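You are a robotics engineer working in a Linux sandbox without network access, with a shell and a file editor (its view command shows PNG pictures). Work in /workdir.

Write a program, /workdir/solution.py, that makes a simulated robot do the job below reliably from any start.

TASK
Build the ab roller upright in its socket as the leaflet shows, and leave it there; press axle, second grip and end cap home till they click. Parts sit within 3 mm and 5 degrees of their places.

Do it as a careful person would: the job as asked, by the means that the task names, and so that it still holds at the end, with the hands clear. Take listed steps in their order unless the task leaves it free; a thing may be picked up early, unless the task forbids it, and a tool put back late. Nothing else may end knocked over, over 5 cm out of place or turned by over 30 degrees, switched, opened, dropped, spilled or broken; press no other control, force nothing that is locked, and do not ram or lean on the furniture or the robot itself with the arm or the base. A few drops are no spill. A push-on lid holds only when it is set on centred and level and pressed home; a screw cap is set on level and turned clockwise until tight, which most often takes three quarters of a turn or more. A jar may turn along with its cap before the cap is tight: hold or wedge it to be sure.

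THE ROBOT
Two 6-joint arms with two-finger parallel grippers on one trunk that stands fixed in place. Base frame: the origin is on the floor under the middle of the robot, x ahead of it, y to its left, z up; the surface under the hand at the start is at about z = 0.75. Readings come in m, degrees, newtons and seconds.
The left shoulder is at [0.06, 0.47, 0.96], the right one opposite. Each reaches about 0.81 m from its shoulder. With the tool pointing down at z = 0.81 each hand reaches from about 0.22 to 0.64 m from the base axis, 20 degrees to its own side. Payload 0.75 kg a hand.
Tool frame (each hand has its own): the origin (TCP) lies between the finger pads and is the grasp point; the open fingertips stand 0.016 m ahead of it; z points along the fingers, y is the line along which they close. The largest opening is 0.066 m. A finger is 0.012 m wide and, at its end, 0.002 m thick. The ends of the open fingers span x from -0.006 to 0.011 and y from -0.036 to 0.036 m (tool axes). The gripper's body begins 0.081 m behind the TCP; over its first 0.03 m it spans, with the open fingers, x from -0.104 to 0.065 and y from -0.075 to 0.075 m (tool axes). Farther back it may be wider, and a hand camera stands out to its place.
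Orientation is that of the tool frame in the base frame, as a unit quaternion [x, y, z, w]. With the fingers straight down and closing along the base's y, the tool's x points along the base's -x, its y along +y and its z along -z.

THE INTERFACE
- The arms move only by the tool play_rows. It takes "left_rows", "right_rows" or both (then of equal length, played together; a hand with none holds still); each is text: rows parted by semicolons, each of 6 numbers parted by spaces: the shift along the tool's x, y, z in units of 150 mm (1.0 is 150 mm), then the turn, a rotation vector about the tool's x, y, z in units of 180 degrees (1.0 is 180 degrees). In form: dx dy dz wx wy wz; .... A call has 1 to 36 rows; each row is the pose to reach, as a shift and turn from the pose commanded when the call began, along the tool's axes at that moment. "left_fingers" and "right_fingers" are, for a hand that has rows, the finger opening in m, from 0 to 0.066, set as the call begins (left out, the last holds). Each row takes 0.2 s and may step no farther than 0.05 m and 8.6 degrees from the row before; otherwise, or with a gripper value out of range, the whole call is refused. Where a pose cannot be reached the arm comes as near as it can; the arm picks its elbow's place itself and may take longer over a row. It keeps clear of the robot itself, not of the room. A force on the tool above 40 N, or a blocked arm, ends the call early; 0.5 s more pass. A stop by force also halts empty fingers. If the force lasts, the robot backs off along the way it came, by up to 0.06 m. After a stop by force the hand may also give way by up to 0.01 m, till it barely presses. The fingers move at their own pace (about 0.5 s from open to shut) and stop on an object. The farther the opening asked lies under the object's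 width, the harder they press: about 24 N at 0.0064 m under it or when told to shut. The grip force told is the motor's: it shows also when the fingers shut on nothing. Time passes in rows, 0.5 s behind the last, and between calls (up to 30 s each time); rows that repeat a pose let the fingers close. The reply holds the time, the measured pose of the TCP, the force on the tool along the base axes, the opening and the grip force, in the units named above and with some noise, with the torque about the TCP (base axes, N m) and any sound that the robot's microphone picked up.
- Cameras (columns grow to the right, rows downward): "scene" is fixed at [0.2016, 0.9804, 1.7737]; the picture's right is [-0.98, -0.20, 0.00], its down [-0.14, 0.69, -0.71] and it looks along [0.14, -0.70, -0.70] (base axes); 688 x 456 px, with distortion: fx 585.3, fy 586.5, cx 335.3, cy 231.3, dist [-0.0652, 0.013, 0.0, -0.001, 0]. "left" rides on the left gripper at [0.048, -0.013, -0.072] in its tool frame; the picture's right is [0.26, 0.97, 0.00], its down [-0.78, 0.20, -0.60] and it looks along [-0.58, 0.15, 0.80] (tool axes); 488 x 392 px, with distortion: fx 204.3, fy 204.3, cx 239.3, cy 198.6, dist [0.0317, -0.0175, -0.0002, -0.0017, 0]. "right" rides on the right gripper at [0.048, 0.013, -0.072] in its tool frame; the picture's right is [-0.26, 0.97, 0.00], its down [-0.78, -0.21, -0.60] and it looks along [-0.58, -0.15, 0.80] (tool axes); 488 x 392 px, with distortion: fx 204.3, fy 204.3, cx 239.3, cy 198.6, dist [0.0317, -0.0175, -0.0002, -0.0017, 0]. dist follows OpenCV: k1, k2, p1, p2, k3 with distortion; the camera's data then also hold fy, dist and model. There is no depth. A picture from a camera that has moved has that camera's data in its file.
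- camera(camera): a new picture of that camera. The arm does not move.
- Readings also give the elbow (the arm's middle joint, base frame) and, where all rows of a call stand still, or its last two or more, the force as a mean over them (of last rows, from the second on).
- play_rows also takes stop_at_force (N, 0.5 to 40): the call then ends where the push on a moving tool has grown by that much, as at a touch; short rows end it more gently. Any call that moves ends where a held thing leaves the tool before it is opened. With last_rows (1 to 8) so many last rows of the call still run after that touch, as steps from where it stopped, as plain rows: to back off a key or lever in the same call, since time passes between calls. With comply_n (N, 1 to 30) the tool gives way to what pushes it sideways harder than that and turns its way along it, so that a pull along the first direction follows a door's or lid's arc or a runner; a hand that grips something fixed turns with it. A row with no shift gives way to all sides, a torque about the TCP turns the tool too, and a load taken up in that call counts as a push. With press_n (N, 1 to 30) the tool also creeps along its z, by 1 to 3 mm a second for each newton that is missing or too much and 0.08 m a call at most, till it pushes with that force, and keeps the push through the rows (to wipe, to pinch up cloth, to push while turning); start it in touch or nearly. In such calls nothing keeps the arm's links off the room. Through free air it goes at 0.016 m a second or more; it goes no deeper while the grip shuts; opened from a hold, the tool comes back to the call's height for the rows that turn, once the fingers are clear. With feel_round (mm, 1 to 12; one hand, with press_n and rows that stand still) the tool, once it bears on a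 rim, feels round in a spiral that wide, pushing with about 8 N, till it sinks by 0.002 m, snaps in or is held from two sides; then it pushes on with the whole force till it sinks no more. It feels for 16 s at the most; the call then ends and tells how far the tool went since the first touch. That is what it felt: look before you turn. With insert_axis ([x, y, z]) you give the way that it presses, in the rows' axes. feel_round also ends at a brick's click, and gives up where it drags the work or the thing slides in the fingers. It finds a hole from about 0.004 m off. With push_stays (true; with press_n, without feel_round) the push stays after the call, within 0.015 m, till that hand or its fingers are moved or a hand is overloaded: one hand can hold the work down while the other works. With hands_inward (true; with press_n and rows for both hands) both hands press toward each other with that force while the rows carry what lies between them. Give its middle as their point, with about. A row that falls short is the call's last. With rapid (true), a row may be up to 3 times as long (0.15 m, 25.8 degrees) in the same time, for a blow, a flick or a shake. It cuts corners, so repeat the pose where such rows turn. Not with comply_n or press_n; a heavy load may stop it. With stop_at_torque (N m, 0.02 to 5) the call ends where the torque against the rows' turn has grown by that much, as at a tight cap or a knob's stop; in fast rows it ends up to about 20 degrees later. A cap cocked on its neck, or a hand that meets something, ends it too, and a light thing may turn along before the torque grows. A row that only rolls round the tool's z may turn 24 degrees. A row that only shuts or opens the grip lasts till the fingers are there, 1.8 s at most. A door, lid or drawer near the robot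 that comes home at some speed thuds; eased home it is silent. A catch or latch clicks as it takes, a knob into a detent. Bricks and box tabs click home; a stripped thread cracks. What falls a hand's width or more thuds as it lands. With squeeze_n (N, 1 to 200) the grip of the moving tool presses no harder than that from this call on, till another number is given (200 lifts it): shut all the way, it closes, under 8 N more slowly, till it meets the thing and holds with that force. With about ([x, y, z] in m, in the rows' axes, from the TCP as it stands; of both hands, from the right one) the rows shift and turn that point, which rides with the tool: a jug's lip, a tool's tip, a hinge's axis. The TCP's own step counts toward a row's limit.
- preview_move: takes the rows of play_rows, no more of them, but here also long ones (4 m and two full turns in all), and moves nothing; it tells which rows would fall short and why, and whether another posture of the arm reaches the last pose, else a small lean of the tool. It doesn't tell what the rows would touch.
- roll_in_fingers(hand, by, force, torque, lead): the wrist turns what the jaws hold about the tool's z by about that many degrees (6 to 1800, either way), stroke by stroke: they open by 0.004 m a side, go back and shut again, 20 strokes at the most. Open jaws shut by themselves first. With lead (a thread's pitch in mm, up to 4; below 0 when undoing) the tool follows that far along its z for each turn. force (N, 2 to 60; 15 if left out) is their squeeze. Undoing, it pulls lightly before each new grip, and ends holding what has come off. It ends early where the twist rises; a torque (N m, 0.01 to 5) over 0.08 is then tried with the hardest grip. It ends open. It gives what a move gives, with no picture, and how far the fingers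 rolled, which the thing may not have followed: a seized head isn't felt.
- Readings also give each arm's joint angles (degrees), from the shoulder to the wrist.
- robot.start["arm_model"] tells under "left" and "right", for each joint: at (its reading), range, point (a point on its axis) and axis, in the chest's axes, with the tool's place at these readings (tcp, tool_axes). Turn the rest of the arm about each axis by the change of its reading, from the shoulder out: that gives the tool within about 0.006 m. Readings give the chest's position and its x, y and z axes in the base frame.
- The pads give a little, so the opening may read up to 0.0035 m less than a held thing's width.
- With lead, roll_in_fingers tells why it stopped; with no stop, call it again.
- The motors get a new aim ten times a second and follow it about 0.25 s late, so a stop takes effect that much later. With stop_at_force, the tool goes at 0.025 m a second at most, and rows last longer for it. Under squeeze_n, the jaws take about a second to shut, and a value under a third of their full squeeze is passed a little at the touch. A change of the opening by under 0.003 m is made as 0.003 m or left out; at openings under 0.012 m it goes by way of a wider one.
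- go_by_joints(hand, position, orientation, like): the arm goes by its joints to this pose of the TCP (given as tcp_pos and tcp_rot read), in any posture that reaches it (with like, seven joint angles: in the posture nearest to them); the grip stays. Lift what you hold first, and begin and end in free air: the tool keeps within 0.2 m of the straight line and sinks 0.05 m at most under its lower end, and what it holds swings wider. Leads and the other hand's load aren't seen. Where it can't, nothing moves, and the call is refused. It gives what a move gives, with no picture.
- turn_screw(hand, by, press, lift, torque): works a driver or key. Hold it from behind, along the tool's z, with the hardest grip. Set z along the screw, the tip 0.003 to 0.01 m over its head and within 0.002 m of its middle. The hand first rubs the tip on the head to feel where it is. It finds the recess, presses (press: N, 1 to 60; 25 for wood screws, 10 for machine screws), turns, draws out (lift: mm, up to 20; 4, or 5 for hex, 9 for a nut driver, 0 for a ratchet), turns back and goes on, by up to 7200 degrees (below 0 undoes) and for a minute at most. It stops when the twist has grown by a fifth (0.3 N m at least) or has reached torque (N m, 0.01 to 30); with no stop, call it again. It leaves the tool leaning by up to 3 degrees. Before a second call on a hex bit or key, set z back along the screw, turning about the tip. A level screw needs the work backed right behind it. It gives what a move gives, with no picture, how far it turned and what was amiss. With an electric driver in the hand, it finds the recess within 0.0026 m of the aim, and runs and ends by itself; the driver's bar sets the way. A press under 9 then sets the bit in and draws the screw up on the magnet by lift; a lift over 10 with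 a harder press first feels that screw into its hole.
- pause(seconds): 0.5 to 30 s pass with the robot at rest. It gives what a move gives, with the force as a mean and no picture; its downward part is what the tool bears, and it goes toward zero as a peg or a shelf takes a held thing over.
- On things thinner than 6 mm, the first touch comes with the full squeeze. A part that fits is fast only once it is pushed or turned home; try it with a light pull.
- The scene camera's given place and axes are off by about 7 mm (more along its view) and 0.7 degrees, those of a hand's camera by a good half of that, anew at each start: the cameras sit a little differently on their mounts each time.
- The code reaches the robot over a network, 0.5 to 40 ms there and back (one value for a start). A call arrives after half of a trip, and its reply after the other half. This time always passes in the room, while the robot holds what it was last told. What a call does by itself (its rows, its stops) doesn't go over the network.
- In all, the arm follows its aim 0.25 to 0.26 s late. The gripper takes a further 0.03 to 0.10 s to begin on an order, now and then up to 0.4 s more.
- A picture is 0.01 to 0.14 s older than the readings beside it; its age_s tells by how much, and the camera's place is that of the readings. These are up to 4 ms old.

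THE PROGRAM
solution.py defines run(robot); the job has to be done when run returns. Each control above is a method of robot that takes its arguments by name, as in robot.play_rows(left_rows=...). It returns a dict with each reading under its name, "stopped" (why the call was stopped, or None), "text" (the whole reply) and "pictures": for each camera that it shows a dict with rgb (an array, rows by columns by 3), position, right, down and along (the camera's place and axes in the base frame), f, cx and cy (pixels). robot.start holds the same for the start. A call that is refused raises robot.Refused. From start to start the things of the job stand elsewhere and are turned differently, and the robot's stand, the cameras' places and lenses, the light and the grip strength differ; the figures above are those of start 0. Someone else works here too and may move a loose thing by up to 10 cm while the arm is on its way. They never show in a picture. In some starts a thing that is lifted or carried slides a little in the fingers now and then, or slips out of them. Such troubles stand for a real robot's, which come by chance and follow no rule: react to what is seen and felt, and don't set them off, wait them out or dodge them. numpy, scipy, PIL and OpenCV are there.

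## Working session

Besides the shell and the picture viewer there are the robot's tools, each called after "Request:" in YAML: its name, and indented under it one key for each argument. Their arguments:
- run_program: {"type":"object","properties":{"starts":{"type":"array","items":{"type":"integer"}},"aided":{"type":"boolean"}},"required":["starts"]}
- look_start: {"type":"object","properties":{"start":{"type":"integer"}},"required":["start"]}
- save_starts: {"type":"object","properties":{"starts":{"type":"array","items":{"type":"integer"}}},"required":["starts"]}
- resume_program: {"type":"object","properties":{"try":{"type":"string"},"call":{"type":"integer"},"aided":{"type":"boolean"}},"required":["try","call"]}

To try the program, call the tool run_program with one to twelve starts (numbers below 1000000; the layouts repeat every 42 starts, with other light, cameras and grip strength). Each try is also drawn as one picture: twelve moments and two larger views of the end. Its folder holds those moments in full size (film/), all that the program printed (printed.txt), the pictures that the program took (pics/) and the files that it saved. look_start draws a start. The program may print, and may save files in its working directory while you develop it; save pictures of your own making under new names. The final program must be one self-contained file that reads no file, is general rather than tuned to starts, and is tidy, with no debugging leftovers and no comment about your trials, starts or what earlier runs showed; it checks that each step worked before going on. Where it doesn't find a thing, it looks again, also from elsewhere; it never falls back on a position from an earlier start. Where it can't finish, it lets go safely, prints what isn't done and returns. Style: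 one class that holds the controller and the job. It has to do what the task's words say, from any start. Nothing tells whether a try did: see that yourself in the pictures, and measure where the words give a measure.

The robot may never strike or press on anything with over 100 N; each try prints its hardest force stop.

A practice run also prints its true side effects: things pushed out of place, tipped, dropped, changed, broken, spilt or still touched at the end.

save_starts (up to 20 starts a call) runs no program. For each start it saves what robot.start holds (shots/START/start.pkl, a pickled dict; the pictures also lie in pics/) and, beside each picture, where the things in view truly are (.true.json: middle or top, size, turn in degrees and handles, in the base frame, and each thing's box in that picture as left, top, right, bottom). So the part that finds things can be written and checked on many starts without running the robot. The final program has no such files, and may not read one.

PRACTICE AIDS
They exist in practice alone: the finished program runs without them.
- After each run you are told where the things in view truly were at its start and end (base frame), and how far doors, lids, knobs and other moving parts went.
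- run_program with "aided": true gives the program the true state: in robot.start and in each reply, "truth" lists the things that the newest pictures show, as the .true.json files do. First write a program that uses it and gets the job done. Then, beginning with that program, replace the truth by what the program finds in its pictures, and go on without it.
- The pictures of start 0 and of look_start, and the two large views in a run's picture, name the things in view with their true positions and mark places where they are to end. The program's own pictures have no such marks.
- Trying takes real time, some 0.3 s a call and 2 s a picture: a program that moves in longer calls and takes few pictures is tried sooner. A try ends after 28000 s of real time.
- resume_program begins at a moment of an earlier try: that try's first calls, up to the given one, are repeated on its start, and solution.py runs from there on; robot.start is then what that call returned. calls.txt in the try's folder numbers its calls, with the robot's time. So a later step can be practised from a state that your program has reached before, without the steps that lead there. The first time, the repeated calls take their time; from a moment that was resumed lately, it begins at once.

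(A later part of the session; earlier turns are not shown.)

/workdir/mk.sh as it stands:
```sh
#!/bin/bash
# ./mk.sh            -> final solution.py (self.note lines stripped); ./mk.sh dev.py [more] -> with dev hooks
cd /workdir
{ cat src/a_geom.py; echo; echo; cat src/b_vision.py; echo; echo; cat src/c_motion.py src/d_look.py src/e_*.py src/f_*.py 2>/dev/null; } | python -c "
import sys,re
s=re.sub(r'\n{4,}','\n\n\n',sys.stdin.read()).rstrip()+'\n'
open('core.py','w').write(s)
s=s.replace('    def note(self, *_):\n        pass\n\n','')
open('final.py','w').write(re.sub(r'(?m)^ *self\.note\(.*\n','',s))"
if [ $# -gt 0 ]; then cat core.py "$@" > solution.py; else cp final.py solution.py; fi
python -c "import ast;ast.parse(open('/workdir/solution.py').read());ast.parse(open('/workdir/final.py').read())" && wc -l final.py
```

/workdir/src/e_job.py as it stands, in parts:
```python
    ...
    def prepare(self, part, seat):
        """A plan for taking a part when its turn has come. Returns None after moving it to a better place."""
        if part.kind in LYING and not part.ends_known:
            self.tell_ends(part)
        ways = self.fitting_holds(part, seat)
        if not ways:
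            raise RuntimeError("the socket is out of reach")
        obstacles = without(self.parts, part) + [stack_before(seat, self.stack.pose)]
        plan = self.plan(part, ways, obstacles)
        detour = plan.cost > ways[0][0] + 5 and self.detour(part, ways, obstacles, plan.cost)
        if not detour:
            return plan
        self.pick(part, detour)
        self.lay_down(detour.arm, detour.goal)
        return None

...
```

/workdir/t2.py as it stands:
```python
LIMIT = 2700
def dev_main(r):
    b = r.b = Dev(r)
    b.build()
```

```bash
cd /workdir && cat src/c_motion.py src/d_look.py src/f_run.py; cat dry.py
```

```text
class Builder:
    """Drives both arms and builds the roller."""

    def __init__(self, robot):
        self.robot = robot
        self.random = np.random.default_rng(0)
        self.arms = [Record(name=name, side=side, shoulder=SHOULDER * [1, side, 1], moved=np.zeros(12),
                            camera_offset=np.zeros(3), load=None, grasp=None)
                     for name, side in SIDES.items()]
        self.parts = []
        self.boxes = [PLATFORM]
        self.socket = self.stack = self.board = None
        self.steps = list(STEPS)
        self.threaded = None  # the part that is on the stack but not yet known to be home
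        self.surveyed = self.in_doubt = self.clicked = self.unstacking = False
        self.read(robot.start)
        for arm in self.arms:
            arm.stated_mount = np.linalg.inv(forward(arm, arm.q)) @ camera_pose(robot.start["pictures"][arm.name])

    # ------------------------------------------------------------ moving

    def other(self, arm):
        return self.arms[arm is self.arms[0]]

    def nearer_arm(self, part):
        return self.arms[int(middle(part)[1] < 0)]

    def read(self, reply):
        self.clicked |= any(sound in reply["text"].partition("heard:")[2] for sound in ("snap", "click"))
        for arm in self.arms:
            q = np.delete(reply[f"{arm.name}_joint angles"], 2) * joint_signs(arm) * DEG
            miss = reply[f"{arm.name}_tcp_pos"] - forward(arm, q)[:3, 3]
            arm.q = q + np.linalg.pinv(jacobian(arm, q)[:3]) @ miss
            arm.opening = reply[f"{arm.name}_opening"]
            if arm.load:
                arm.load.pose = tool_pose(arm) @ arm.grasp

    def anchor(self, arm):
        """Command the pose the arm is in, so that later rows start from a known one."""
        arm.command = arm.q + sag_and_play(arm, arm.q)[0]
        pose = forward(arm, arm.command)
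        self.read(self.robot.go_by_joints(
            hand=arm.name, position=pose[:3, 3].tolist(),
            orientation=Rotation.from_matrix(pose[:3, :3]).as_quat().tolist(),
            like=np.insert(arm.command * joint_signs(arm) / DEG, 2, 0).tolist()))

    def play(self, arm, commands, opening=None):
        """Send joint commands as rows."""
        commands = np.vstack([spaced(arm, a, b, 0.045) for a, b in zip([arm.command, *commands], commands)])
        for first in range(0, len(commands), 36):
            batch = commands[first:first + 36]
            moves = np.linalg.inv(forward(arm, arm.command)) @ forward(arm, batch)
            rows = np.c_[moves[:, :3, 3] / 0.15, Rotation.from_matrix(moves[:, :3, :3]).as_rotvec() / np.pi]
            order = {f"{arm.name}_rows": "; ".join(" ".join(f"{value:.7f}" for value in row) for row in rows)}
            if opening is not None:
                order[f"{arm.name}_fingers"] = opening
            reply = self.robot.play_rows(**order)
            arm.command = batch[-1]
            self.read(reply)
            if reply["stopped"] or "out of reach" in reply["text"]:
                self.anchor(arm)
                raise RuntimeError(f"the {arm.name} arm stopped short: {reply['stopped'] or 'out of reach'}")
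            for holder in self.arms:
                if holder.load and not has_hold(holder, holder.load):
                    raise RuntimeError(f"the {holder.load.kind} has left the fingers")

    def set_fingers(self, arm, opening):
        self.play(arm, [arm.command] * 4, opening)

    def follow(self, arm, path):
        """Move through true joint angles. The command leads each joint by its sag and its friction."""
        commands = []
        path = np.array(path) - joint_offsets(arm)
        for before, q in zip([arm.q, *path], path):
            sag, play = sag_and_play(arm, q)
            commands.append(q + sag + play * np.tanh((q - before) / (0.1 * DEG)))
        self.play(arm, commands + commands[-1:])

    def settle(self, arm, pose, tolerance=MM, rounds=8):
        """Correct the pose of the tool, or of what it holds, until the readings agree with it."""
        tip = arm.grasp if arm.load else np.eye(4)
        for _ in range(rounds):
            if pose_gap(tool_pose(arm) @ tip, pose @ tip) < tolerance:
                break
            miss = inverse(arm, pose) - joints(arm)
            sag, play = sag_and_play(arm, arm.q)
            slack = np.maximum(0, 0.8 * play - np.sign(miss) * (arm.command - arm.q - sag))
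            self.play(arm, [arm.command + 0.8 * miss + slack * np.clip(miss / (0.3 * DEG), -1, 1)] * 2)

    def slide(self, arm, pose, stride=0.012):
        """Move the tool along a straight line."""
        path = inverse(arm, line(tool_pose(arm), pose, stride))
        if not within_limits(path, 6 * DEG).all() or np.abs(np.diff([joints(arm), *path], axis=0)).max() > 1:
            raise RuntimeError(f"the {arm.name} arm cannot move straight on")
        self.follow(arm, path)

    def inset(self, points):
        """How far inside the board's edge points lie, seen from above."""
        return -outside(np.abs(local(self.board, points) - BOARD_MIDDLE)[..., :2] - BOARD_HALF[:2])

    def clearance(self, arm, postures, opening=None, obstacles=None):
        """The room around the arm in each posture: as it is, or empty with a given opening among given parts."""
        centres, radii = arm_balls(arm, postures, arm.opening if opening is None else opening)
        fingertips = np.flatnonzero((radii < 0.01) & (obstacles is not None))
        if obstacles is None:
            obstacles = without(self.parts, arm.load)
            if arm.load:
                inner, radius = part_balls(arm.load)
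                centres = np.concatenate([centres, apply(forward(arm, np.atleast_2d(postures)) @ arm.grasp, inner)], 1)
                radii = np.r_[radii, np.full(len(inner), radius)]
        floor = centres[..., 2] - TABLE_Z
        if self.board is not None:
            floor = np.minimum(floor, box_distance((self.board @ shift(BOARD_MIDDLE), BOARD_HALF), centres))
        floor[:, fingertips] = 0.011 + 4 * floor[:, fingertips]  # when grasping they have to come close to it
        other = self.other(arm)
        (spots,), sizes = arm_balls(other, joints(other), other.opening)
        spots, sizes = spots[sizes > 0.01], sizes[sizes > 0.01]
        gaps = [floor, (cdist(centres.reshape(-1, 3), spots) - sizes - 0.025).min(1).reshape(floor.shape)]
        gaps += [np.where(radii < BONE, part_distance(Record(pose=shift(arm.shoulder), drums=STAND), centres), np.inf)]
        gaps += [box_distance(box, centres) for box in self.boxes]
        gaps += [part_distance(part, centres) for part in obstacles]
        return (np.min(gaps, 0) - radii).min(1)

    def route(self, arm, goal):
        """Postures that lead to the goal with room to spare."""
        start = joints(arm)
        ends = np.array([start, goal])
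        room = self.clearance(arm, ends)

        def is_free(a, b):
            path = spaced(arm, a, b, 0.012)
            away = np.abs(path[:, None] - ends).max(-1)
            needed = np.minimum((room - 0.004 + 0.04 * away).min(1), 0.03)
            return (self.clearance(arm, path) > needed).all()

        def extend(ways, via):
            """Lead one of the known ways on to a posture, if that can be done."""
            for way in ways[:1] + sorted(ways[1:], key=lambda way: effort(way[-1] - via))[:3]:
                if is_free(way[-1], via):
                    ways.append(way + [via])
                    return True
            return False

        if is_free(start, goal):
            return [goal]
        outward, homeward = [[start]], [[goal]]
        for spread in np.linspace(0.2, 1, 9):
            blend = self.random.uniform(-0.4, 1.4, (200, 1)).clip(0, 1)
            scatter = self.random.normal(0, spread, (200, 6))
            vias = np.clip(start + blend * (goal - start) + scatter, JOINT_LOW, JOINT_HIGH)
            vias = vias[self.clearance(arm, vias) > 0.04]
            if arm.load:  # it stays over the table, in case it slips
                vias = vias[self.inset(forward(arm, vias)[:, :3, 3]) > 0.06 - 0.12 * spread]
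            for via in vias[np.argsort(effort(vias - start) + effort(vias - goal))][:40]:
                if extend(outward, via) & extend(homeward, via):
                    return outward[-1][1:] + homeward[-1][-2::-1]
        self.note("noway", arm, room, start / DEG, goal / DEG, forward(arm, ends)[:, :3, 3])
        raise RuntimeError(f"the {arm.name} arm has no free way")

    def travel(self, arm, goal):
        """Move through free air to a posture."""
        for posture in self.route(arm, goal):
            self.follow(arm, spaced(arm, joints(arm), posture, 0.028, eased=True))

    def park(self, arm):
        position = PARKING * [1, arm.side, 1]
        goal = inverse(arm, shift(position) @ turn(Z, heading(position - arm.shoulder)) @ turn(Y, np.pi))
        if effort(goal - joints(arm)) > 0.1:
            self.travel(arm, goal)

    def park_both(self):
        for arm in self.arms:
            self.park(arm)

    # ------------------------------------------------------------ looking

    def shoot(self, arm):
        picture = self.robot.camera(camera=arm.name)["pictures"][arm.name]
        return new_view(arm, picture, self.other(arm))

    def vantages(self, arm, target, near, far, elevations, count=4000):
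        """Postures from which the camera has a clear sight of a point, and its line of sight from each."""
        draw = self.random.uniform
        tools = (turn(Z, heading(target - arm.shoulder) + draw(-80, 80, count) * DEG)
                 @ turn(Y, draw(80, 200, count) * DEG) @ turn(Z, draw(-np.pi, np.pi, count)))
        camera = mount(arm)
        sights = tools[:, :3, :3] @ camera[:3, :3] @ unit(Z - 0.3 * Y)
        eyes = target - draw(near, far, (count, 1)) * sights
        tools[:, :3, 3] = eyes - tools[:, :3, :3] @ camera[:3, 3]
        postures = inverse(arm, tools)
        dip = np.arcsin(-sights[:, 2]) / DEG
        keep = np.flatnonzero(np.isfinite(strain(postures)) & (dip > elevations[0]) & (dip < elevations[1]))
        keep = keep[self.clearance(arm, postures[keep]) > 0.04]
        if not len(keep):
            raise RuntimeError(f"the {arm.name} camera has nowhere to look from")
        return postures[keep], target - eyes[keep]

    def look_down_on(self, arm, target, near, broadside_to=np.zeros(3)):
        """A picture of a spot on the table, past the stack."""
        postures, sights = self.vantages(arm, target, near, 0.5, (25, 90), 8000)
        rays = target - sights[:, None] * np.linspace(0.2, 1, 8)[:, None]
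        cost = (0.5 * strain(postures) + 0.5 * effort(postures - arm.q) + 15 * np.linalg.norm(sights, axis=1)
                + 3 * ramp(part_distance(self.stack, rays).min(1), 0.06, 0)
                + 3 * unit(sights)[:, 2] + 5 * np.abs(unit(sights) @ broadside_to))
        self.travel(arm, postures[cost.argmin()])
        return self.shoot(arm)

    def sweep(self):
        """Pictures of the whole board from both hands."""
        views = []
        for arm in self.arms:
            for y in (0.40, 0.23, 0.06):
                position = [0.31, arm.side * y, 1.05] + self.random.uniform(-0.015, 0.015, 3)
                self.travel(arm, inverse(arm, shift(position) @ turn(Y, 184 * DEG)))
                views.append(self.shoot(arm))
            self.park(arm)
        return views

    def find_landmarks(self, views):
        """Find the brightly coloured parts and make the views agree on where they are."""
        sightings = {}
        for view, (kind, count) in product(views, (("wheel", 2), ("spacer", 1), ("cap", 1))):
            for score, xy, _ in candidates([view], kind, count, 0.4):
                key = kind, kind == "wheel" and xy[1] > 0
                sightings.setdefault(key, []).append(Record(score=score, view=view, spot=np.r_[xy, LOOKS[kind][1]]))
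        marks = []
        for (kind, _), seen in sightings.items():
            groups = [[other for other in seen if np.linalg.norm(other.spot - one.spot) < 0.07] for one in seen]
            group = max(groups, key=lambda group: sum(one.score ** 2 for one in group))
            centre = np.mean([one.spot for one in group], 0)
            mark = loosen(new_part(kind, shift([*centre[:2], BOARD_Z])), RESTING)
            mark.pixels = {id(one.view): project(one.view, one.spot) for one in reversed(group)}
            marks.append(mark)

        def match(view, mark, *_):
            count = 2 * (id(view) in mark.pixels)
            point = apply(mark.pose, Z * (LOOKS[mark.kind][1] - BOARD_Z))
            return (np.tile(point, (count, 1)), np.tile(mark.pixels.get(id(view), (0, 0)), (count, 1)),
                    np.eye(2)[:count], np.full(count, 4.0))

        if not marks:
            raise RuntimeError("the parts are not in sight")
        adjust(views, marks, marks, marks + self.arms + views, (40, 20, 10), match)
        adjust(views, marks, marks, marks + self.arms + views, (6, 4, 3))
        return [mark for mark in marks if agreement(views, mark, marks)[0] > CONVINCING]

    def find_furniture(self, views):
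        """Find the board, which has the socket in it, and the leaflet that stands behind it."""
        top = shift(BOARD_MIDDLE * [1, 1, 0])
        boards = shift(self.socket.pose[:3, 3]) @ turn(Z, np.arange(-30, 30, 0.25) * DEG)
        self.board = best_rectangle(views, boards @ top, BOARD_HALF) @ np.linalg.inv(top)
        x, angle = lattice(np.arange(0.15, 0.34, 0.004), np.arange(-24, 25) * DEG).T
        feet = self.board @ shift(np.outer(x, X) + Z * (TABLE_Z - BOARD_Z)) @ turn(Z, angle)
        sheet = best_rectangle(views, feet @ turn(Y, -LEAFLET_SLOPE) @ shift(X * LEAFLET_HALF[0]), LEAFLET_HALF)
        sheet = best_rectangle(views, sheet @ shift(np.outer(np.arange(-0.3, 0.3, 0.003), Y)), LEAFLET_HALF)
        self.boxes = [PLATFORM, (sheet @ shift(-Z * LEAFLET_HALF[2]), LEAFLET_HALF)]
        self.boxes += [(self.board @ shift(at), np.array(half)) for at, half in FIXTURES]

    def open_ground(self):
        """The grid cells where a part that is not yet listed could lie."""
        if self.board is None:
            return True
        cells = np.dstack([GRID, np.full(GRID.shape[:2], BOARD_Z + 0.005)])
        sheet, half = self.boxes[1]
        _, across, depth = np.moveaxis(local(sheet, cells), -1, 0)
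        return ((local(self.board, cells)[..., 0] > TABLE_FRONT) & ((depth > half[2]) | (np.abs(across) > half[1]))
                & (self.inset(cells) > -0.22) & (np.min([part_distance(part, cells) for part in self.parts], 0) > 0))

    def guesses(self, kind, views):
        """Poses where a part of this kind might roughly lie."""
        model = new_part(kind, np.eye(4))
        lie = turn(Y, np.pi / 2) @ shift(-model.pivot)
        poses = [self.board @ shift(CRADLE) @ turn(Z, way * np.pi / 2) @ lie for way in (-1, 1) if kind == "axle"]
        for _, xy, angle in candidates(views, kind, 4, 0.2, self.open_ground()):
            spot = shift([*xy, BOARD_Z if self.board is None or self.inset(np.r_[xy, BOARD_Z]) > 0 else TABLE_Z])
            if kind in LYING:
                poses += [spot @ shift(Z * model.radius) @ turn(Z, angle + way) @ lie for way in (0, np.pi)]
            else:
                poses.append(spot)
        return poses

    def refit(self, part, views, rough=False):
        """Fit a loose part's pose to the pictures. Returns how well they show it there."""
        axes = part.pose[:3, :3]
        if part.kind == "axle":
            for size in (3, 1) if rough else (1,):
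                search(views, part, self.parts, axes, size * np.r_[1.5 * MM, 2 * MM, 4 * MM, DEG, 0, 0],
                       size * np.r_[0.75 * MM, 0.5 * MM, MM, 0.5 * DEG, 1, 1])
        elif rough:
            spread = np.r_[[0.01] * 3, 0.1, 0.1, 0] if part.kind in LYING else RESTING + [0, 0, MM, 0.01, 0.01, 0]
            adjust(views, [part], self.parts, [loosen(part, spread, axes)], (10, 7, 5, 3))
        loosen(part, np.r_[[MM] * 3, 0.3 * DEG, 0.3 * DEG, 0], part.pose[:3, :3])
        adjust(views, [part], self.parts, [part], (3, 2, 2))
        if part.kind == "wheel":
            part.pose = part.pose @ turn(Z, gap_angle(views, part.pose))
        return agreement(views, part, self.parts)[0]

    def find(self, kind, views):
        """The likeliest part of a kind that is not yet on the list, or None."""
        best, best_score = None, CONVINCING
        for pose in self.guesses(kind, views):
            part = new_part(kind, pose)
            score = self.refit(part, views, rough=True)
            if self.board is not None:  # far from the board it is more likely to be something else
                score -= 0.2 * ramp(self.inset(middle(part)), -0.04, -0.2)
            self.note("guess", part, score)
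            if score > best_score and all(part_distance(other, middle(part)) > 0.003 for other in self.parts):
                best, best_score = part, score
        return best

    def tell_ends(self, part):
        """Take a close look at a long part from the side, to be sure which way round it lies."""
        arm = self.nearer_arm(part)
        ends = apply(part.pose, np.outer([0.1, 0.9], Z * part.length))
        views = [self.look_down_on(arm, end, 0.13, part.pose[:3, 2]) for end in ends]
        self.park(arm)
        fits = []
        for pose in part.pose, part.pose @ shift(Z * part.length) @ turn(X, np.pi):
            part.pose = pose
            fits.append((self.refit(part, views, rough=True), part.pose))
        score, part.pose = max(fits, key=lambda fit: fit[0])
        self.note("show", views, [part])
        self.note("ends", part, np.array([fit[0] for fit in fits]))
        if score < CONVINCING:
            raise RuntimeError(f"the {part.kind} is not where it was")
        part.ends_known = True

    def calibration_views(self, arm):
        """Pictures of the parts from postures as unlike each other as can be."""
        views = []
        wheels = [part for part in self.parts if part.kind == "wheel"]
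        wheel = max(wheels or self.parts, key=lambda part: arm.side * middle(part)[1])
        for k in range(10):
            target = middle(wheel if k < 2 else self.socket)
            postures, _ = self.vantages(arm, target, 0.15, 0.27, (35, 90))
            known = np.array([view.q for view in views] + [arm.q])
            novelty = effort(postures[:, None] - known).min(1) - 0.3 * effort(postures - arm.q)
            self.travel(arm, postures[np.argmax(novelty - 0.15 * strain(postures))])
            views.append(self.shoot(arm))
        self.park(arm)
        return views

    def calibrate(self, views, reaches):
        marks = [loosen(part, RESTING) for part in self.parts if part is not self.stack and lies_flat(part)]
        for mark in marks:
            mark.pose = shift([*middle(mark)[:2], BOARD_Z])
        adjust(views, marks, self.parts, marks + self.arms + views, reaches)
        for view in views:
            view.mask = open_mask(view)

    def survey(self):
        """Find the board and all parts, and calibrate the arms on them."""
        self.park_both()
        views = self.sweep()
        for arm in self.arms:
            own = [view for view in views if view.arm is arm]
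            arm.moved = np.zeros(12)
            arm.camera_offset = camera_offset(own[0], np.max([view.maps[..., NOTHING] for view in own], 0))
            for view in own:
                situate(view)
                view.mask = open_mask(view)
            arm.lens, arm.window = own[0].lens, own[0].mask
        self.parts, self.board = self.find_landmarks(views), None
        stand = self.find("filled socket", views)
        if not stand:
            raise RuntimeError("the socket is not in sight")
        self.socket = new_part("socket", shift([*stand.pose[:2, 3], BOARD_Z]))
        self.stack = stack_before(0, self.socket.pose)
        self.parts += [self.socket, self.stack]
        self.find_furniture(views)
        for _ in range(2):
            self.parts += filter(None, [self.find("guard", views)])
        close = [view for arm in self.arms for view in self.calibration_views(arm)]
        self.calibrate(views + close, (12, 8, 5, 3))
        self.stack.pose = self.socket.pose
        self.calibrate(views + close, (2, 2))
        if min(agreement(close, self.socket, self.parts)[0], self.refit(self.stack, close)) < 0.6:
            raise RuntimeError("the pictures do not agree on the socket")
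        self.find_furniture(views + close)
        self.take_stock(views + close[::2])
        self.surveyed, self.in_doubt = True, False

    def take_stock(self, views):
        """List anew the parts that are still to be fitted."""
        self.parts = list(filter(None, [self.socket, self.stack, self.threaded]))
        for view in views:
            hide_part(view, self.stack)
        kinds = [kind for kind, _ in self.steps[bool(self.threaded):]]
        for kind in sorted(kinds, key=["wheel", "spacer", "cap", "guard", "grip", "axle"].index):
            self.parts += filter(None, [self.find(kind, views)])
        self.note("survey", views)

    def look_around(self):
        """Look over the table again from new places, and take stock."""
        views = []
        self.park_both()
        for arm in self.arms:
            for x, y in ((0.05, 0.38), (0, 0.2), (0.15, 0.08), (-0.1, 0.06)):
                target = apply(self.board, np.array([x, arm.side * y, 0]) + self.random.normal(0, 0.02, 3) * [1, 1, 0])
                views.append(self.look_down_on(arm, target, 0.25))
            self.park(arm)
        self.take_stock(views)
        kind, seat = self.steps[0]
        if self.threaded or len(self.loose(kind)) < [name for name, _ in self.steps].count(kind):
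            for arm in self.arms:
                self.watch(arm, self.stack.length, seat, joints(self.other(arm))[None])
            part = self.threaded or new_part(kind, self.stack.pose)
            self.parts = without(self.parts, part)
            self.threaded = None if self.seat_gap(part, seat) is None else part
            self.parts += filter(None, [self.threaded])
        self.in_doubt = False

    def note(self, *_):
        pass



def run(robot):
    Builder(robot).build()
"""python dry.py starts... : geometric dry run with perfect perception"""
import sys,os,pickle,time,traceback
from replay import load,Refused
from tr import truth
g=load(); globals().update({k:v for k,v in g.items() if not k.startswith('__')})
KIND={'hand guard':'guard','roller wheel':'wheel','wheel spacer':'spacer','roller axle':'axle','bare roller grip':'grip','grip end cap':'cap'}
def true_part(t):
    k=KIND[t['name']]; p=new_part(k,np.eye(4)); R=Rotation.from_euler('ZX',[t['yaw'],t['tilt']],degrees=True).as_matrix()
    p.pose=pose_of(t['centre'],R)@turn(X,np.pi*(k=='axle'))@shift(-Z*p.length/2); return p
class Fake:
    Refused=Refused
    def __init__(s,i): s.start=pickle.load(open(f'/workdir/shots/{i}/start.pkl','rb')); s.r=dict(s.start,pictures={}); s.C={}; s.log=[]; s.t=0; s.i=i
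    def put(s,h):
        a=Record(side=SIDES[h],shoulder=SHOULDER*[1,SIDES[h],1]); s.log.append(0)
        s.r=dict(s.r,**{h+'_tcp_pos':s.C[h][:3,3].tolist(),h+'_joint angles':np.insert(inverse(a,s.C[h])*joint_signs(a)/DEG,2,0).tolist()}); return s.r
    def go_by_joints(s,hand,position,orientation,like): s.C[hand]=pose_of(position,Rotation.from_quat(orientation).as_matrix()); return s.put(hand)
    def play_rows(s,**kw):
        h='left' if 'left_rows' in kw else 'right'; rows=kw[h+'_rows'].split(';'); x=np.array(rows[-1].split(),float); s.t+=.55+.2*len(rows)
        A=np.array([[0]*6]+[r.split() for r in rows],float); R=Rotation.from_rotvec(A[:,3:]*np.pi)
        assert np.linalg.norm(np.diff(A[:,:3],axis=0),axis=1).max()*.15<.0495 and (R[:-1].inv()*R[1:]).magnitude().max()<8.5*DEG
        if h+'_fingers' in kw: s.r=dict(s.r,**{h+'_opening':kw[h+'_fingers'] or s.w})
        s.C[h]=s.C[h]@pose_of(x[:3]*.15,Rotation.from_rotvec(x[3:]*np.pi).as_matrix()); return s.put(h)
    def pause(s,seconds): s.t+=seconds; return s.r
g['MOST_MISHAPS']=2; g['print']=(lambda *a:0) if len(sys.argv)>2 else print
g['sag_and_play']=lambda a,q:(np.zeros(6),np.zeros(6))
class Dry(Dev):
    quiet=True
    def note(s,tag,*a):
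        if tag=='pick': s.story.append('%s:%s%.0f/%.1f'%(a[0].kind[:2],a[1].name[0].upper(),a[3],a[2]))
        if tag=='over' and s.steps[0][0]=='wheel': s.story.append('[%.1f y%.0f q5 %.0f]'%(a[0],wrap(heading([m.load for m in s.arms if m.load][0].pose[:3,0])-heading(s.board[:3,0]),np.pi/2)/DEG,a[1][4]))
        if tag=='detour': s.story.append('>(%.0f)'%a[1] if a[3] else '>none')
        if tag=='watch' and (a[1]>.29 or abs(a[3])<.65): s.story.append('w%.0f,%.1f'%(a[1]*100,abs(a[3])))
        if tag=='noway': s.story.append(' '.join(map(fmt,a)).replace('\n',''))
        if tag=='trouble': s.story.append('!'+str(a[0]))
        if not s.quiet and tag not in('show','press','hover','lower','shut'): Dev.note(s,tag,*a)
    def survey(s):
        s.surveyed=True; T=truth(s.robot.i); N={t['name']:t for t in T}
        s.board=shift([*N['capped roller grip']['centre'][:2],BOARD_Z])@turn(Z,(N['ab roller board']['yaw']+90)*DEG)
        s.socket=new_part('socket',shift(s.board[:3,3])); s.stack=stack_before(0,s.socket.pose)
        s.parts=[s.socket,s.stack]+[true_part(t) for t in T if t['name'] in KIND]
        for k in set(KIND.values()):
            if len(s.loose(k))<[a for a,_ in STEPS].count(k): raise SystemError('truth lacks '+k)
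        l=N.get('ab roller leaflet'); foot=shift([*l['centre'][:2],TABLE_Z])@turn(Z,(l['yaw']+90)*DEG)@shift(-X*.0965) if l else s.board@shift([.21+max(0,local(s.board,middle(s.loose('grip')[0]))[0]-.14),0,-.012])
        s.boxes=[PLATFORM,(foot@turn(Y,-LEAFLET_SLOPE)@shift(LEAFLET_HALF*[1,0,-1]),LEAFLET_HALF)]+[(s.board@shift(a),np.array(h)) for a,h in FIXTURES]
        for a in s.arms:
            v=new_view(a,s.robot.start['pictures'][a.name],s.other(a)); a.lens,a.window=v.lens,v.mask
    def shoot(s,arm): return Record()
    def take_stock(s,v): pass
    def refit(s,part,*a,**k): s.robot.w=width(part); return 1
    def measure(s,arm,*a): return s.stack.pose
    def went_on(s,arm): return True
    def seat_gap(s,part,seat): part.pose=s.stack.pose@shift(Z*seat); s.robot.w=0; return 0
    def press(s,arm,*a): s.clicked|=(not arm.load) or not os.environ.get('TOP')
if __name__=='__main__':
    A=list(map(int,sys.argv[1:])); Dry.quiet=len(A)>1
    for i in A:
        r=Fake(i); b=Dry(r); b.story=[]; t=time.time()
        try: b.build(); e='ok' if not b.steps else 'LEFT'
        except Exception as x:
            e='FAIL '+repr(x)
            if len(A)==1: traceback.print_exc()
        print(i,e,'%ds cpu%d'%(r.t,time.time()-t),' '.join(b.story),flush=True)
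```

```bash
cd /workdir && ls shots | sort -n | tr '\n' ' '; nproc; timeout 200 python dry.py 24 21 | cut -c1-400; sed -i 's/plan.cost > ways\[0\]\[0\] + 5 and/plan.cost > ways[0][0] + 4 and/' src/e_job.py && ./mk.sh dev.py t2.py && timeout 250 python dry.py 24 21 | cut -c1-400
```

```text
0 1 2 3 4 5 6 7 8 9 10 11 12 13 14 15 16 17 18 19 20 21 22 23 24 25 26 27 28 29 30 31 32 33 34 35 36 37 38 39 2
24 ok 752s cpu23 ax:L70/0.4 w29,0.8 gu:L35/0.6 wh:L40/0.8 [0.3 y-0 q5 56] sp:L49/4.4 wh:R40/3.0 [2.7 y-45 q5 62] gu:L35/0.4 gr:R60/3.9 ca:L30/0.1
21 ok 777s cpu22 ax:R70/0.4 gu:L35/0.4 >none wh:R40/2.6 [2.3 y45 q5 58] sp:L40/2.3 wh:L40/0.6 [0.2 y-0 q5 66] gu:R40/0.8 >(7) gr:R80/6.6 gr:R70/0.5 ca:L40/1.0
1669 final.py
24 ok 823s cpu27 ax:L70/0.4 w29,0.8 gu:L35/0.6 >(4) sp:L30/0.3 wh:L40/0.8 [0.3 y0 q5 56] sp:L30/0.6 wh:R40/3.0 [2.7 y-45 q5 62] gu:L35/0.4 gr:R60/3.9 ca:L30/0.1
21 ok 777s cpu23 ax:R70/0.4 gu:L35/0.4 >none wh:R40/2.6 [2.3 y45 q5 58] sp:L40/2.3 wh:L40/0.6 [0.2 y-0 q5 66] gu:R40/0.8 >(7) gr:R80/6.6 gr:R70/0.5 ca:L40/1.0
```

```bash
cd /workdir && cat src/b_vision.py
```

```text
# ---------------------------------------------------------------- pictures

def colour_maps(image):
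    """How much each pixel looks like each material, 0 to 1. The layer of NOTHING holds the brightness."""
    hue, saturation, value = cv2.split(cv2.cvtColor(cv2.GaussianBlur(image, (0, 0), 0.6), cv2.COLOR_RGB2HSV))
    hue = (hue + 90) % 360 - 90
    light = value / np.percentile(value, 85)
    vivid = ramp(saturation, 0.35, 0.5) * ramp(light, 0.2, 0.35)
    return np.stack([
        value,
        ramp(light, 0.58, 0.42) * ramp(saturation * light, 0.22, 0.12),
        ramp(light, 0.42, 0.55) * ramp(saturation, 0.29, 0.2),
        ramp(hue, 22, 29) * ramp(hue, 60, 50) * ramp(saturation, 0.15, 0.32) * ramp(light, 0.25, 0.4),
        vivid * ramp(hue, 8, 13) * ramp(hue, 32, 27),
        vivid * ramp(hue + 15 * (saturation - 0.6), 38, 43) * ramp(hue, 72, 62),
        vivid * ramp(hue, -22, -12) * ramp(hue, 14, 9)], -1).astype(np.float32)


def pixel(lens, points):
    """Pixels of points given in the camera's frame."""
    depth = np.maximum(points[..., 2], MM)
    x, y = np.clip(points[..., 0] / depth, -9, 9), np.clip(points[..., 1] / depth, -9, 9)
    k1, k2, p1, p2, k3 = lens.distortion
    r2 = np.minimum(x * x + y * y, 2.8)
    gain = 1 + r2 * (k1 + r2 * (k2 + r2 * k3))
    return np.stack([x * gain + 2 * p1 * x * y + p2 * (r2 + 2 * x * x),
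                     y * gain + 2 * p2 * x * y + p1 * (r2 + 2 * y * y)], -1) * lens.focal + lens.centre


def project(view, points):
    return pixel(view.lens, local(view.pose, points))


def sample(image, pixels):
    shape = pixels.shape[:-1] + image.shape[2:]
    if not pixels.size:
        return np.zeros(shape, np.float32)
    spots = pixels.reshape(-1, pixels.shape[-2], 2).astype(np.float32)
    return cv2.remap(image, spots, None, cv2.INTER_LINEAR, borderMode=cv2.BORDER_REPLICATE).reshape(shape)


def hide_hull(mask, lens, corners):
    corners = corners[corners[:, 2] > 0.004]
    if len(corners) > 2:
        cv2.fillConvexPoly(mask, cv2.convexHull(pixel(lens, corners).astype(np.int32)), 0)


def hide_part(view, part):
    for radius, low, high in part.drums:
        a, z = lattice(np.arange(0, 360, 15) * DEG, [low, high]).T
        rims = apply(part.pose, np.c_[radius * np.cos(a), radius * np.sin(a), z])
        hide_hull(view.mask, view.lens, local(view.pose, rims))


def hide_fingers(mask, lens, tool, opening):
    """Blank the fingers of a tool, whose pose is given in the camera's frame."""
    for side in (-1, 1):
        hide_hull(mask, lens, apply(tool, (FINGER_HULL + Y * opening / 2) * [1, side, 1]))


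def open_mask(view):
    """The pixels that neither the view's own fingers nor the other arm cover."""
    mask = np.zeros(view.image.shape[:2], np.float32)
    mask[3:-3, 3:-3] = 1
    hide_fingers(mask, view.lens, np.linalg.inv(mount(view.arm)), view.opening)
    other, q, opening = view.beside
    q = q + joint_offsets(other)
    hide_fingers(mask, view.lens, np.linalg.inv(view.pose) @ forward(other, q), opening)
    (centres,), radii = arm_balls(other, q, opening)
    fingers = 2 * len(FINGER_BALLS)
    for centre, radius in zip(local(view.pose, centres[fingers:]), radii[fingers:]):
        hide_hull(mask, view.lens, centre + radius * unit(lattice(*[[-1, 0, 1]] * 3)))
    return mask


def camera_pose(picture):
    axes = np.array([picture["right"], picture["down"], picture["along"]]).T
    return pose_of(picture["position"], Rotation.from_matrix(axes).as_matrix())


def situate(view):
    """Place a view by its arm's calibration, and note how it would follow a change of that."""
    q = view.q + joint_offsets(view.arm)
    tool = forward(view.arm, q)
    camera = tool @ mount(view.arm)
    view.pose = twist(view.basis @ view.moved, camera[:3, 3]) @ camera
    by_joints = jacobian(view.arm, q)
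    by_joints[:3] += np.cross(by_joints[3:].T, camera[:3, 3] - tool[:3, 3]).T
    view.link = np.c_[by_joints, np.kron(np.eye(2), tool[:3, :3])] * ARM_DOUBT


def new_view(arm, picture, other):
    image = np.asarray(picture["rgb"], np.float32) / 255
    lens = Record(focal=np.array([picture["f"], picture.get("fy", picture["f"])]),
                  centre=np.array([picture["cx"], picture["cy"]]), distortion=picture.get("dist", [0] * 5))
    view = Record(arm=arm, q=inverse(arm, camera_pose(picture) @ np.linalg.inv(arm.stated_mount)), lens=lens,
                  image=image, maps=colour_maps(image), opening=arm.opening, pivot=np.zeros(3),
                  beside=(other, other.q, other.opening))
    situate(loosen(view, VIEW_DOUBT))
    view.mask = open_mask(view)
    return view


def camera_offset(view, brightness):
    """Where the camera sits against its stated place, judged by the open fingers' outline."""
    u = np.r_[np.linspace(0, 0.92, 14), np.linspace(1.2, 1.8, 6), np.linspace(2.05, 2.99, 20)]
    k, tool = u.astype(int), np.linalg.inv(view.arm.stated_mount)
    along = FINGER_EDGE[k + 1] - FINGER_EDGE[k]
    edge = FINGER_EDGE[k] + (u - k)[:, None] * along + Y * view.opening / 2
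    best = np.zeros(3)
    for span, count, gap in ((16 * MM, 27, 3.0), (1.5 * MM, 13, 1.0)):
        offsets = best + lattice(*[np.linspace(-span, span, count)] * 3)
        score = 0
        for side in (-1, 1):
            at, ahead = (pixel(view.lens, apply(tool, p * [1, side, 1] - offsets[:, None]))
                         for p in (edge, edge + 0.01 * along))
            out = unit(ahead - at)[..., ::-1] * [-side, side] * gap
            score = score + (sample(brightness, at + out) - sample(brightness, at - out)).mean(1)
        best = offsets[score.argmax()]
    return best


def contour(part, view):
    """Points and tangents on a part's rims and flanks, about three pixels apart."""
    eye = local(part.pose, view.pose[:3, 3])
    density = view.lens.focal[0] / max(0.05, np.linalg.norm(eye - Z * part.length / 2)) / 3
    points, tangents = [], []
    for r0, z0, r1, z1, _ in part.profile:
        if r1 > 0:
            a = np.linspace(0, 2 * np.pi, int(np.clip(2 * np.pi * r1 * density, 24, 120)), endpoint=False)
            points.append(np.c_[r1 * np.cos(a), r1 * np.sin(a), np.full(len(a), z1)])
            tangents.append(np.c_[-np.sin(a), np.cos(a), np.zeros(len(a))])
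        if abs(z1 - z0) > 0.005 and np.hypot(*eye[:2]) > max(r0, r1):
            count = int(np.clip(abs(z1 - z0) * density, 1, 24))
            u = (np.arange(count) + 0.5) / count
            r = r0 + u * (r1 - r0)
            for side in (-1, 1):
                a = heading(eye) + side * np.arccos(r / np.hypot(*eye[:2]))
                points.append(np.c_[r * np.cos(a), r * np.sin(a), z0 + u * (z1 - z0)])
                tangents.append(np.tile(Z, (count, 1)))
    return apply(part.pose, np.vstack(points)), np.vstack(tangents) @ part.pose[:3, :3].T


def outline(view, part, scene):
    """Where a part should show a border of its colour: points, outward pixel normals, materials."""
    points, tangents = contour(part, view)
    keep = sample(view.mask, project(view, points)) > 0.9
    points, tangents = points[keep], tangents[keep]
    eye = view.pose[:3, 3]
    rays = unit(points - eye)
    across = unit(np.cross(rays, tangents))
    scene = [part] + without(scene, part)
    (depth_a, a), (depth_b, b) = (cast(scene, eye, rays + side * 0.001 * across) for side in (-1, 1))
    sunk = np.abs(np.minimum(depth_a, depth_b) - np.linalg.norm(points - eye, axis=1))
    keep = np.where(a != b, sunk < 0.012, (sunk < 0.0005) & (part.carrier is view))
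    flip = (b == DARK) | ((a != DARK) & (b > a))
    material = np.where(flip, b, a)
    keep &= material != ORANGE  # spokes, which are not modelled, break these borders up
    at = project(view, points)
    normals = unit(project(view, points + 1e-4 * tangents) - at)[:, ::-1] * [-1, 1]
    outward = ((project(view, points + 1e-4 * across) - at) * normals).sum(1) > 0
    normals[outward == flip] *= -1
    return points[keep], normals[keep], np.where(a == b, NOTHING, material)[keep]


def sharpness(view, at, normals):
    """How strong an edge runs through these pixels, 0 to 1."""
    along = normals[:, ::-1] * [-1, 1]
    step = sum(sample(view.image, at + k * along + 0.6 * normals)
               - sample(view.image, at + k * along - 0.6 * normals) for k in (-2, 0, 2))
    return np.tanh(np.linalg.norm(step, axis=-1) / 0.36)


def contrast(view, part, at, normals, material):
    """How much the picture looks like a border of the given material at these pixels, 0 to 1."""
    inner, outer = sample(view.maps, at - 1.6 * normals), sample(view.maps, at + 1.6 * normals)
    layer = np.broadcast_to(material, inner.shape[:-1])[..., None]
    score = ramp(np.take_along_axis(inner - outer, layer, -1)[..., 0], 0, 0.6)
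    darker = (outer[..., NOTHING] - inner[..., NOTHING]) / (outer[..., NOTHING] + 0.08)
    score = np.where(material == DARK, ramp(darker, 0.03, 0.35), score)
    score = np.where(material == NOTHING, ramp(np.abs(darker), 0.03, 0.35), score)
    steel = material == STEEL  # it mirrors its surroundings, so any edge may be its border
    score[..., steel] = sharpness(view, at[..., steel, :], normals[steel])
    if middle(part)[2] < BOARD_Z + 0.03:  # on the table it is smooth beyond the border, but not beyond a highlight
        score[..., steel] *= 1.5 * (1 - sharpness(view, at[..., steel, :] + 2 * normals[steel], normals[steel]))
    return score


def agreement(views, part, scene, moves=np.eye(4)[None]):
    """The share of a part's outline that the pictures bear out, after each of the given small moves."""
    total, count = np.zeros(len(moves)), 4
    for view in views:
        points, normals, material = outline(view, part, scene)
        if len(points):
            at = project(view, apply(moves, points))
            total += (contrast(view, part, at, normals, material) * sample(view.mask, at)).sum(1)
            count += np.count_nonzero(material)
    return total / count


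def search(views, part, scene, axes, spans, steps):
    """Try a lattice of shifts and turns along the given axes, and move the part to the best."""
    motions = lattice(*[np.arange(-round(span / step), round(span / step) + 1) * step
                        for span, step in zip(spans, steps)])
    pivot = apply(part.pose, part.pivot)
    moves = pose_of(pivot + motions[:, :3] @ axes.T,
                    Rotation.from_rotvec(motions[:, 3:] @ axes.T).as_matrix()) @ shift(-pivot)
    remote = ((motions / np.maximum(spans, steps)) ** 2).sum(1)
    part.pose = moves[np.argmax(agreement(views, part, scene, moves) - 0.03 * remote)] @ part.pose


def edges(view, part, scene, reach):
    """Match a part's outline to edges within reach (pixels): points, pixels, normals, weights."""
    points, normals, material = outline(view, part, scene)
    at = project(view, points)
    if not len(points):
        return points, at, normals, np.zeros(0)
    offsets = np.arange(-reach - 1.5, reach + 1.6, 0.5)
    probes = at + offsets[:, None, None] * normals
    along = normals[:, ::-1] * [-1, 1]
    colour = np.mean([sample(view.image, probes + k * along) for k in (-1, 0, 1)], 0)
    slope = np.linalg.norm(colour[3:-1] - colour[1:-3] + (colour[4:] - colour[:-4]) / 2, axis=-1) / 2
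    before, here, after, offsets, probes = slope[:-2], slope[1:-1], slope[2:], offsets[3:-3], probes[3:-3]
    score = (np.minimum(here, 0.15 + 0.1 * here) * (here >= before) * (here > after) * sample(view.mask, probes)
             * contrast(view, part, probes, normals, material) * np.exp(-0.5 * (offsets[:, None] / reach) ** 2))
    score[(np.abs(offsets[:, None]) > 1.1) & (material == STEEL)] = 0  # steel is streaked with highlights
    best = score.argmax(0), np.arange(len(points))
    offset = offsets[best[0]] + 0.25 * ((before - after) / np.minimum(before - 2 * here + after, -1e-9))[best]
    offset += 0.2 * (material == DARK)  # blur eats into dark things
    weight = ramp(score[best], 0, 0.08)
    keep = weight > 0.15
    return points[keep], (at + offset[:, None] * normals)[keep], normals[keep], weight[keep]


def loosen(node, spread, axes=np.eye(3)):
    """Let a fit move a part or a view by about this much along and about the given axes."""
    node.basis, node.moved = np.kron(np.eye(2), axes) * spread, np.zeros(6)
    return node


def adjust(views, parts, scene, free, reaches, match=edges):
    """Move the free nodes (parts, views, arms) until the parts' outlines lie on the pictures' edges."""
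    ends = np.cumsum([0] + [len(node.moved) for node in free])
    slots = {id(node): slice(a, b) for node, a, b in zip(free, ends, ends[1:])}
    for reach in reaches:
        rows, misses, weights = [], [], []
        for view in views:
            for part in parts:
                points, found, normals, weight = match(view, part, scene, reach)
                at = project(view, points)
                pull = np.stack([((project(view, points + 1e-5 * e) - at) * normals).sum(1) / 1e-5
                                 for e in (X, Y, Z)], 1)
                block = np.zeros((len(points), ends[-1]))
                for node, sign in ((part, 1), (part.carrier, 1), (view, -1)):
                    if id(node) in slots:
                        effect = sign * np.c_[pull, np.cross(points - apply(node.pose, node.pivot), pull)]
                        block[:, slots[id(node)]] += effect @ node.basis
                        if node is view and id(view.arm) in slots:
                            block[:, slots[id(view.arm)]] += effect @ view.link
                rows.append(block)
                misses.append(((found - at) * normals).sum(1))
                weights.append(weight)
        rows, misses, weights = np.vstack(rows), np.concatenate(misses), np.concatenate(weights)
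        moved = np.concatenate([node.moved for node in free])
        step = np.zeros_like(moved)
        for scale in np.geomspace(reach, max(0.5, reach / 5), 5):
            trust = weights / (1 + ((misses - rows @ step) / scale) ** 2) ** 2 / max(1, scale) ** 2
            step = np.linalg.solve(rows.T * trust @ rows + np.eye(len(step)), rows.T @ (trust * misses) - moved)
        for node in free:
            node.moved = node.moved + step[slots[id(node)]]
        for part in parts:
            if id(part) in slots:
                part.pose = twist(part.basis @ step[slots[id(part)]], apply(part.pose, part.pivot)) @ part.pose
        for view in views:
            before = view.pose
            situate(view)
            for part in parts:
                if part.carrier is view:
                    part.pose = view.pose @ np.linalg.inv(before) @ part.pose


def from_above(view, image, height):
    """A picture laid out on the grid at a height, and where the view has something to say."""
    at = project(view, np.dstack([GRID, np.full(GRID.shape[:2], height)]))
    return sample(image, at), sample(view.mask, at)


def plan_view(views, material, height):
    """The mean of the views' colour maps on the grid, and where any of them sees it."""
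    layers = [from_above(view, np.ascontiguousarray(view.maps[..., material]), height) for view in views]
    seen = sum(mask for _, mask in layers)
    return sum(layer * mask for layer, mask in layers) / (seen + 1e-3), np.minimum(seen, 1)


def mean_under(plan, stencil):
    values, seen = plan
    stencil = (stencil / stencil.sum()).astype(np.float32)
    return cv2.filter2D(values * seen, -1, stencil) / np.maximum(cv2.filter2D(seen, -1, stencil), 0.6)


def ring(inner, outer):
    r = CELL * np.hypot(*np.ogrid[-40:41, -40:41])
    return (r >= inner * MM) & (r <= outer * MM)


def bar(length, width, angle, aside=0):
    """A rectangular stencil (mm) lying along a heading, set off to its left."""
    size = int(np.hypot(length / 2, width / 2 + abs(aside)) * MM / CELL) + 1
    x, y = np.ogrid[-size:size + 1, -size:size + 1]
    along, across = x * np.cos(angle) + y * np.sin(angle), y * np.cos(angle) - x * np.sin(angle)
    return (np.abs(along) * CELL <= length * MM / 2) & (np.abs(across * CELL - aside * MM) <= width * MM / 2)


def streak_maps(views, height):
    """Cosine and sine of twice the heading of colourless streaks, weighted by their strength."""
    total, seen = 0, 0
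    for view in views:
        plain = cv2.erode(1 - view.maps[..., [DARK, WOOD, ORANGE, YELLOW, RED]].max(-1), np.ones((3, 3)))
        layers, mask = from_above(view, np.dstack([view.maps[..., NOTHING], plain]), height)
        gx, gy = np.gradient(layers[..., 0])
        total = total + np.array([gy * gy - gx * gx, -2 * gx * gy]) / (gx * gx + gy * gy + 1e-3) * layers[..., 1] * mask
        seen = seen + mask
    return [(layer / (seen + 1e-3), np.minimum(seen, 1)) for layer in total]


def likeness(views, kind):
    """How much each grid cell looks like the middle of such a part, and its heading there."""
    if kind in LYING:
        angles = np.arange(0, 180, 4 if kind == "axle" else 10) * DEG
        if kind == "axle":
            cosine, sine = streak_maps(views, 0.775)
            scores = [mean_under((cosine[0] * float(np.cos(2 * a)) + sine[0] * float(np.sin(2 * a)), sine[1]),
                                 bar(185, 12, a)) * 2 for a in angles]
        else:
            plan = plan_view(views, DARK, 0.776)
            scores = [mean_under(plan, bar(96, 28, a))
                      - 0.5 * np.maximum(*(mean_under(plan, bar(90, 12, a, aside)) for aside in (-38, 38)))
                      for a in angles]
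        return np.max(scores, 0), angles[np.argmax(scores, 0)]
    material, height, body, around = LOOKS[kind]
    plan = plan_view(views, material, height)
    score = mean_under(plan, ring(*body)) - mean_under(plan, ring(*around))
    if kind == "filled socket":
        score += 0.5 * (mean_under(plan_view(views, DARK, 0.8), ring(0, 15))
                        + mean_under(plan_view(views, STEEL, BOARD_Z), ring(45, 70)) - 1.2)
    return score, np.zeros_like(score)


def candidates(views, kind, count, least, allowed=True):
    """The likeliest places of such a part, as (score, xy, heading)."""
    score, angle = likeness(views, kind)
    score, found = score * allowed, []
    for _ in range(count):
        cell = np.unravel_index(score.argmax(), score.shape)
        if score[cell] < least:
            break
        found.append((score[cell], GRID[cell], angle[cell]))
        score[np.linalg.norm(GRID - GRID[cell], axis=-1) < 0.035] = 0
    return found


def gap_angle(views, pose):
    """The angle from a wheel's x axis to the middle of the nearest gap between its spokes."""
    a, r = lattice(np.arange(360) * DEG, [0.026, 0.034, 0.042]).T
    points = apply(pose, np.c_[r * np.cos(a), r * np.sin(a), np.full(len(a), 0.019)])
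    total, seen = np.zeros(90), np.full(90, 1e-3)
    for view in views:
        at = project(view, points)
        maps, mask = sample(view.maps, at), sample(view.mask, at)
        total += (maps[:, ORANGE] * maps[:, NOTHING] * mask).reshape(4, 90, 3).sum((0, 2))
        seen += mask.reshape(4, 90, 3).sum((0, 2))
    return np.angle(-(total / seen * np.exp(4j * np.arange(90) * DEG)).sum()) / 4




def best_rectangle(views, poses, half):
    """Of the given poses, the one where the border of a pale rectangle shows best."""
    u, side = lattice(np.linspace(-0.97, 0.97, 24), [-1, 1]).T
    border = np.vstack([np.c_[side, u, 0 * u], np.c_[u, side, 0 * u]]) * half
    outward = np.vstack([np.outer(side, X), np.outer(side, Y)]) * 0.005
    score = 0
    for view in views:
        inner, outer = (project(view, apply(poses, border + k * outward)) for k in (-1, 1))
        pale = np.ascontiguousarray(view.maps[..., STEEL])
        ground = view.mask * view.maps[..., WOOD]
        paler = np.maximum(sample(pale * view.mask, inner) - sample(pale, outer), 0)
        score = score + (paler * sample(ground, outer)).sum(1)
    return poses[np.argmax(score)]
```

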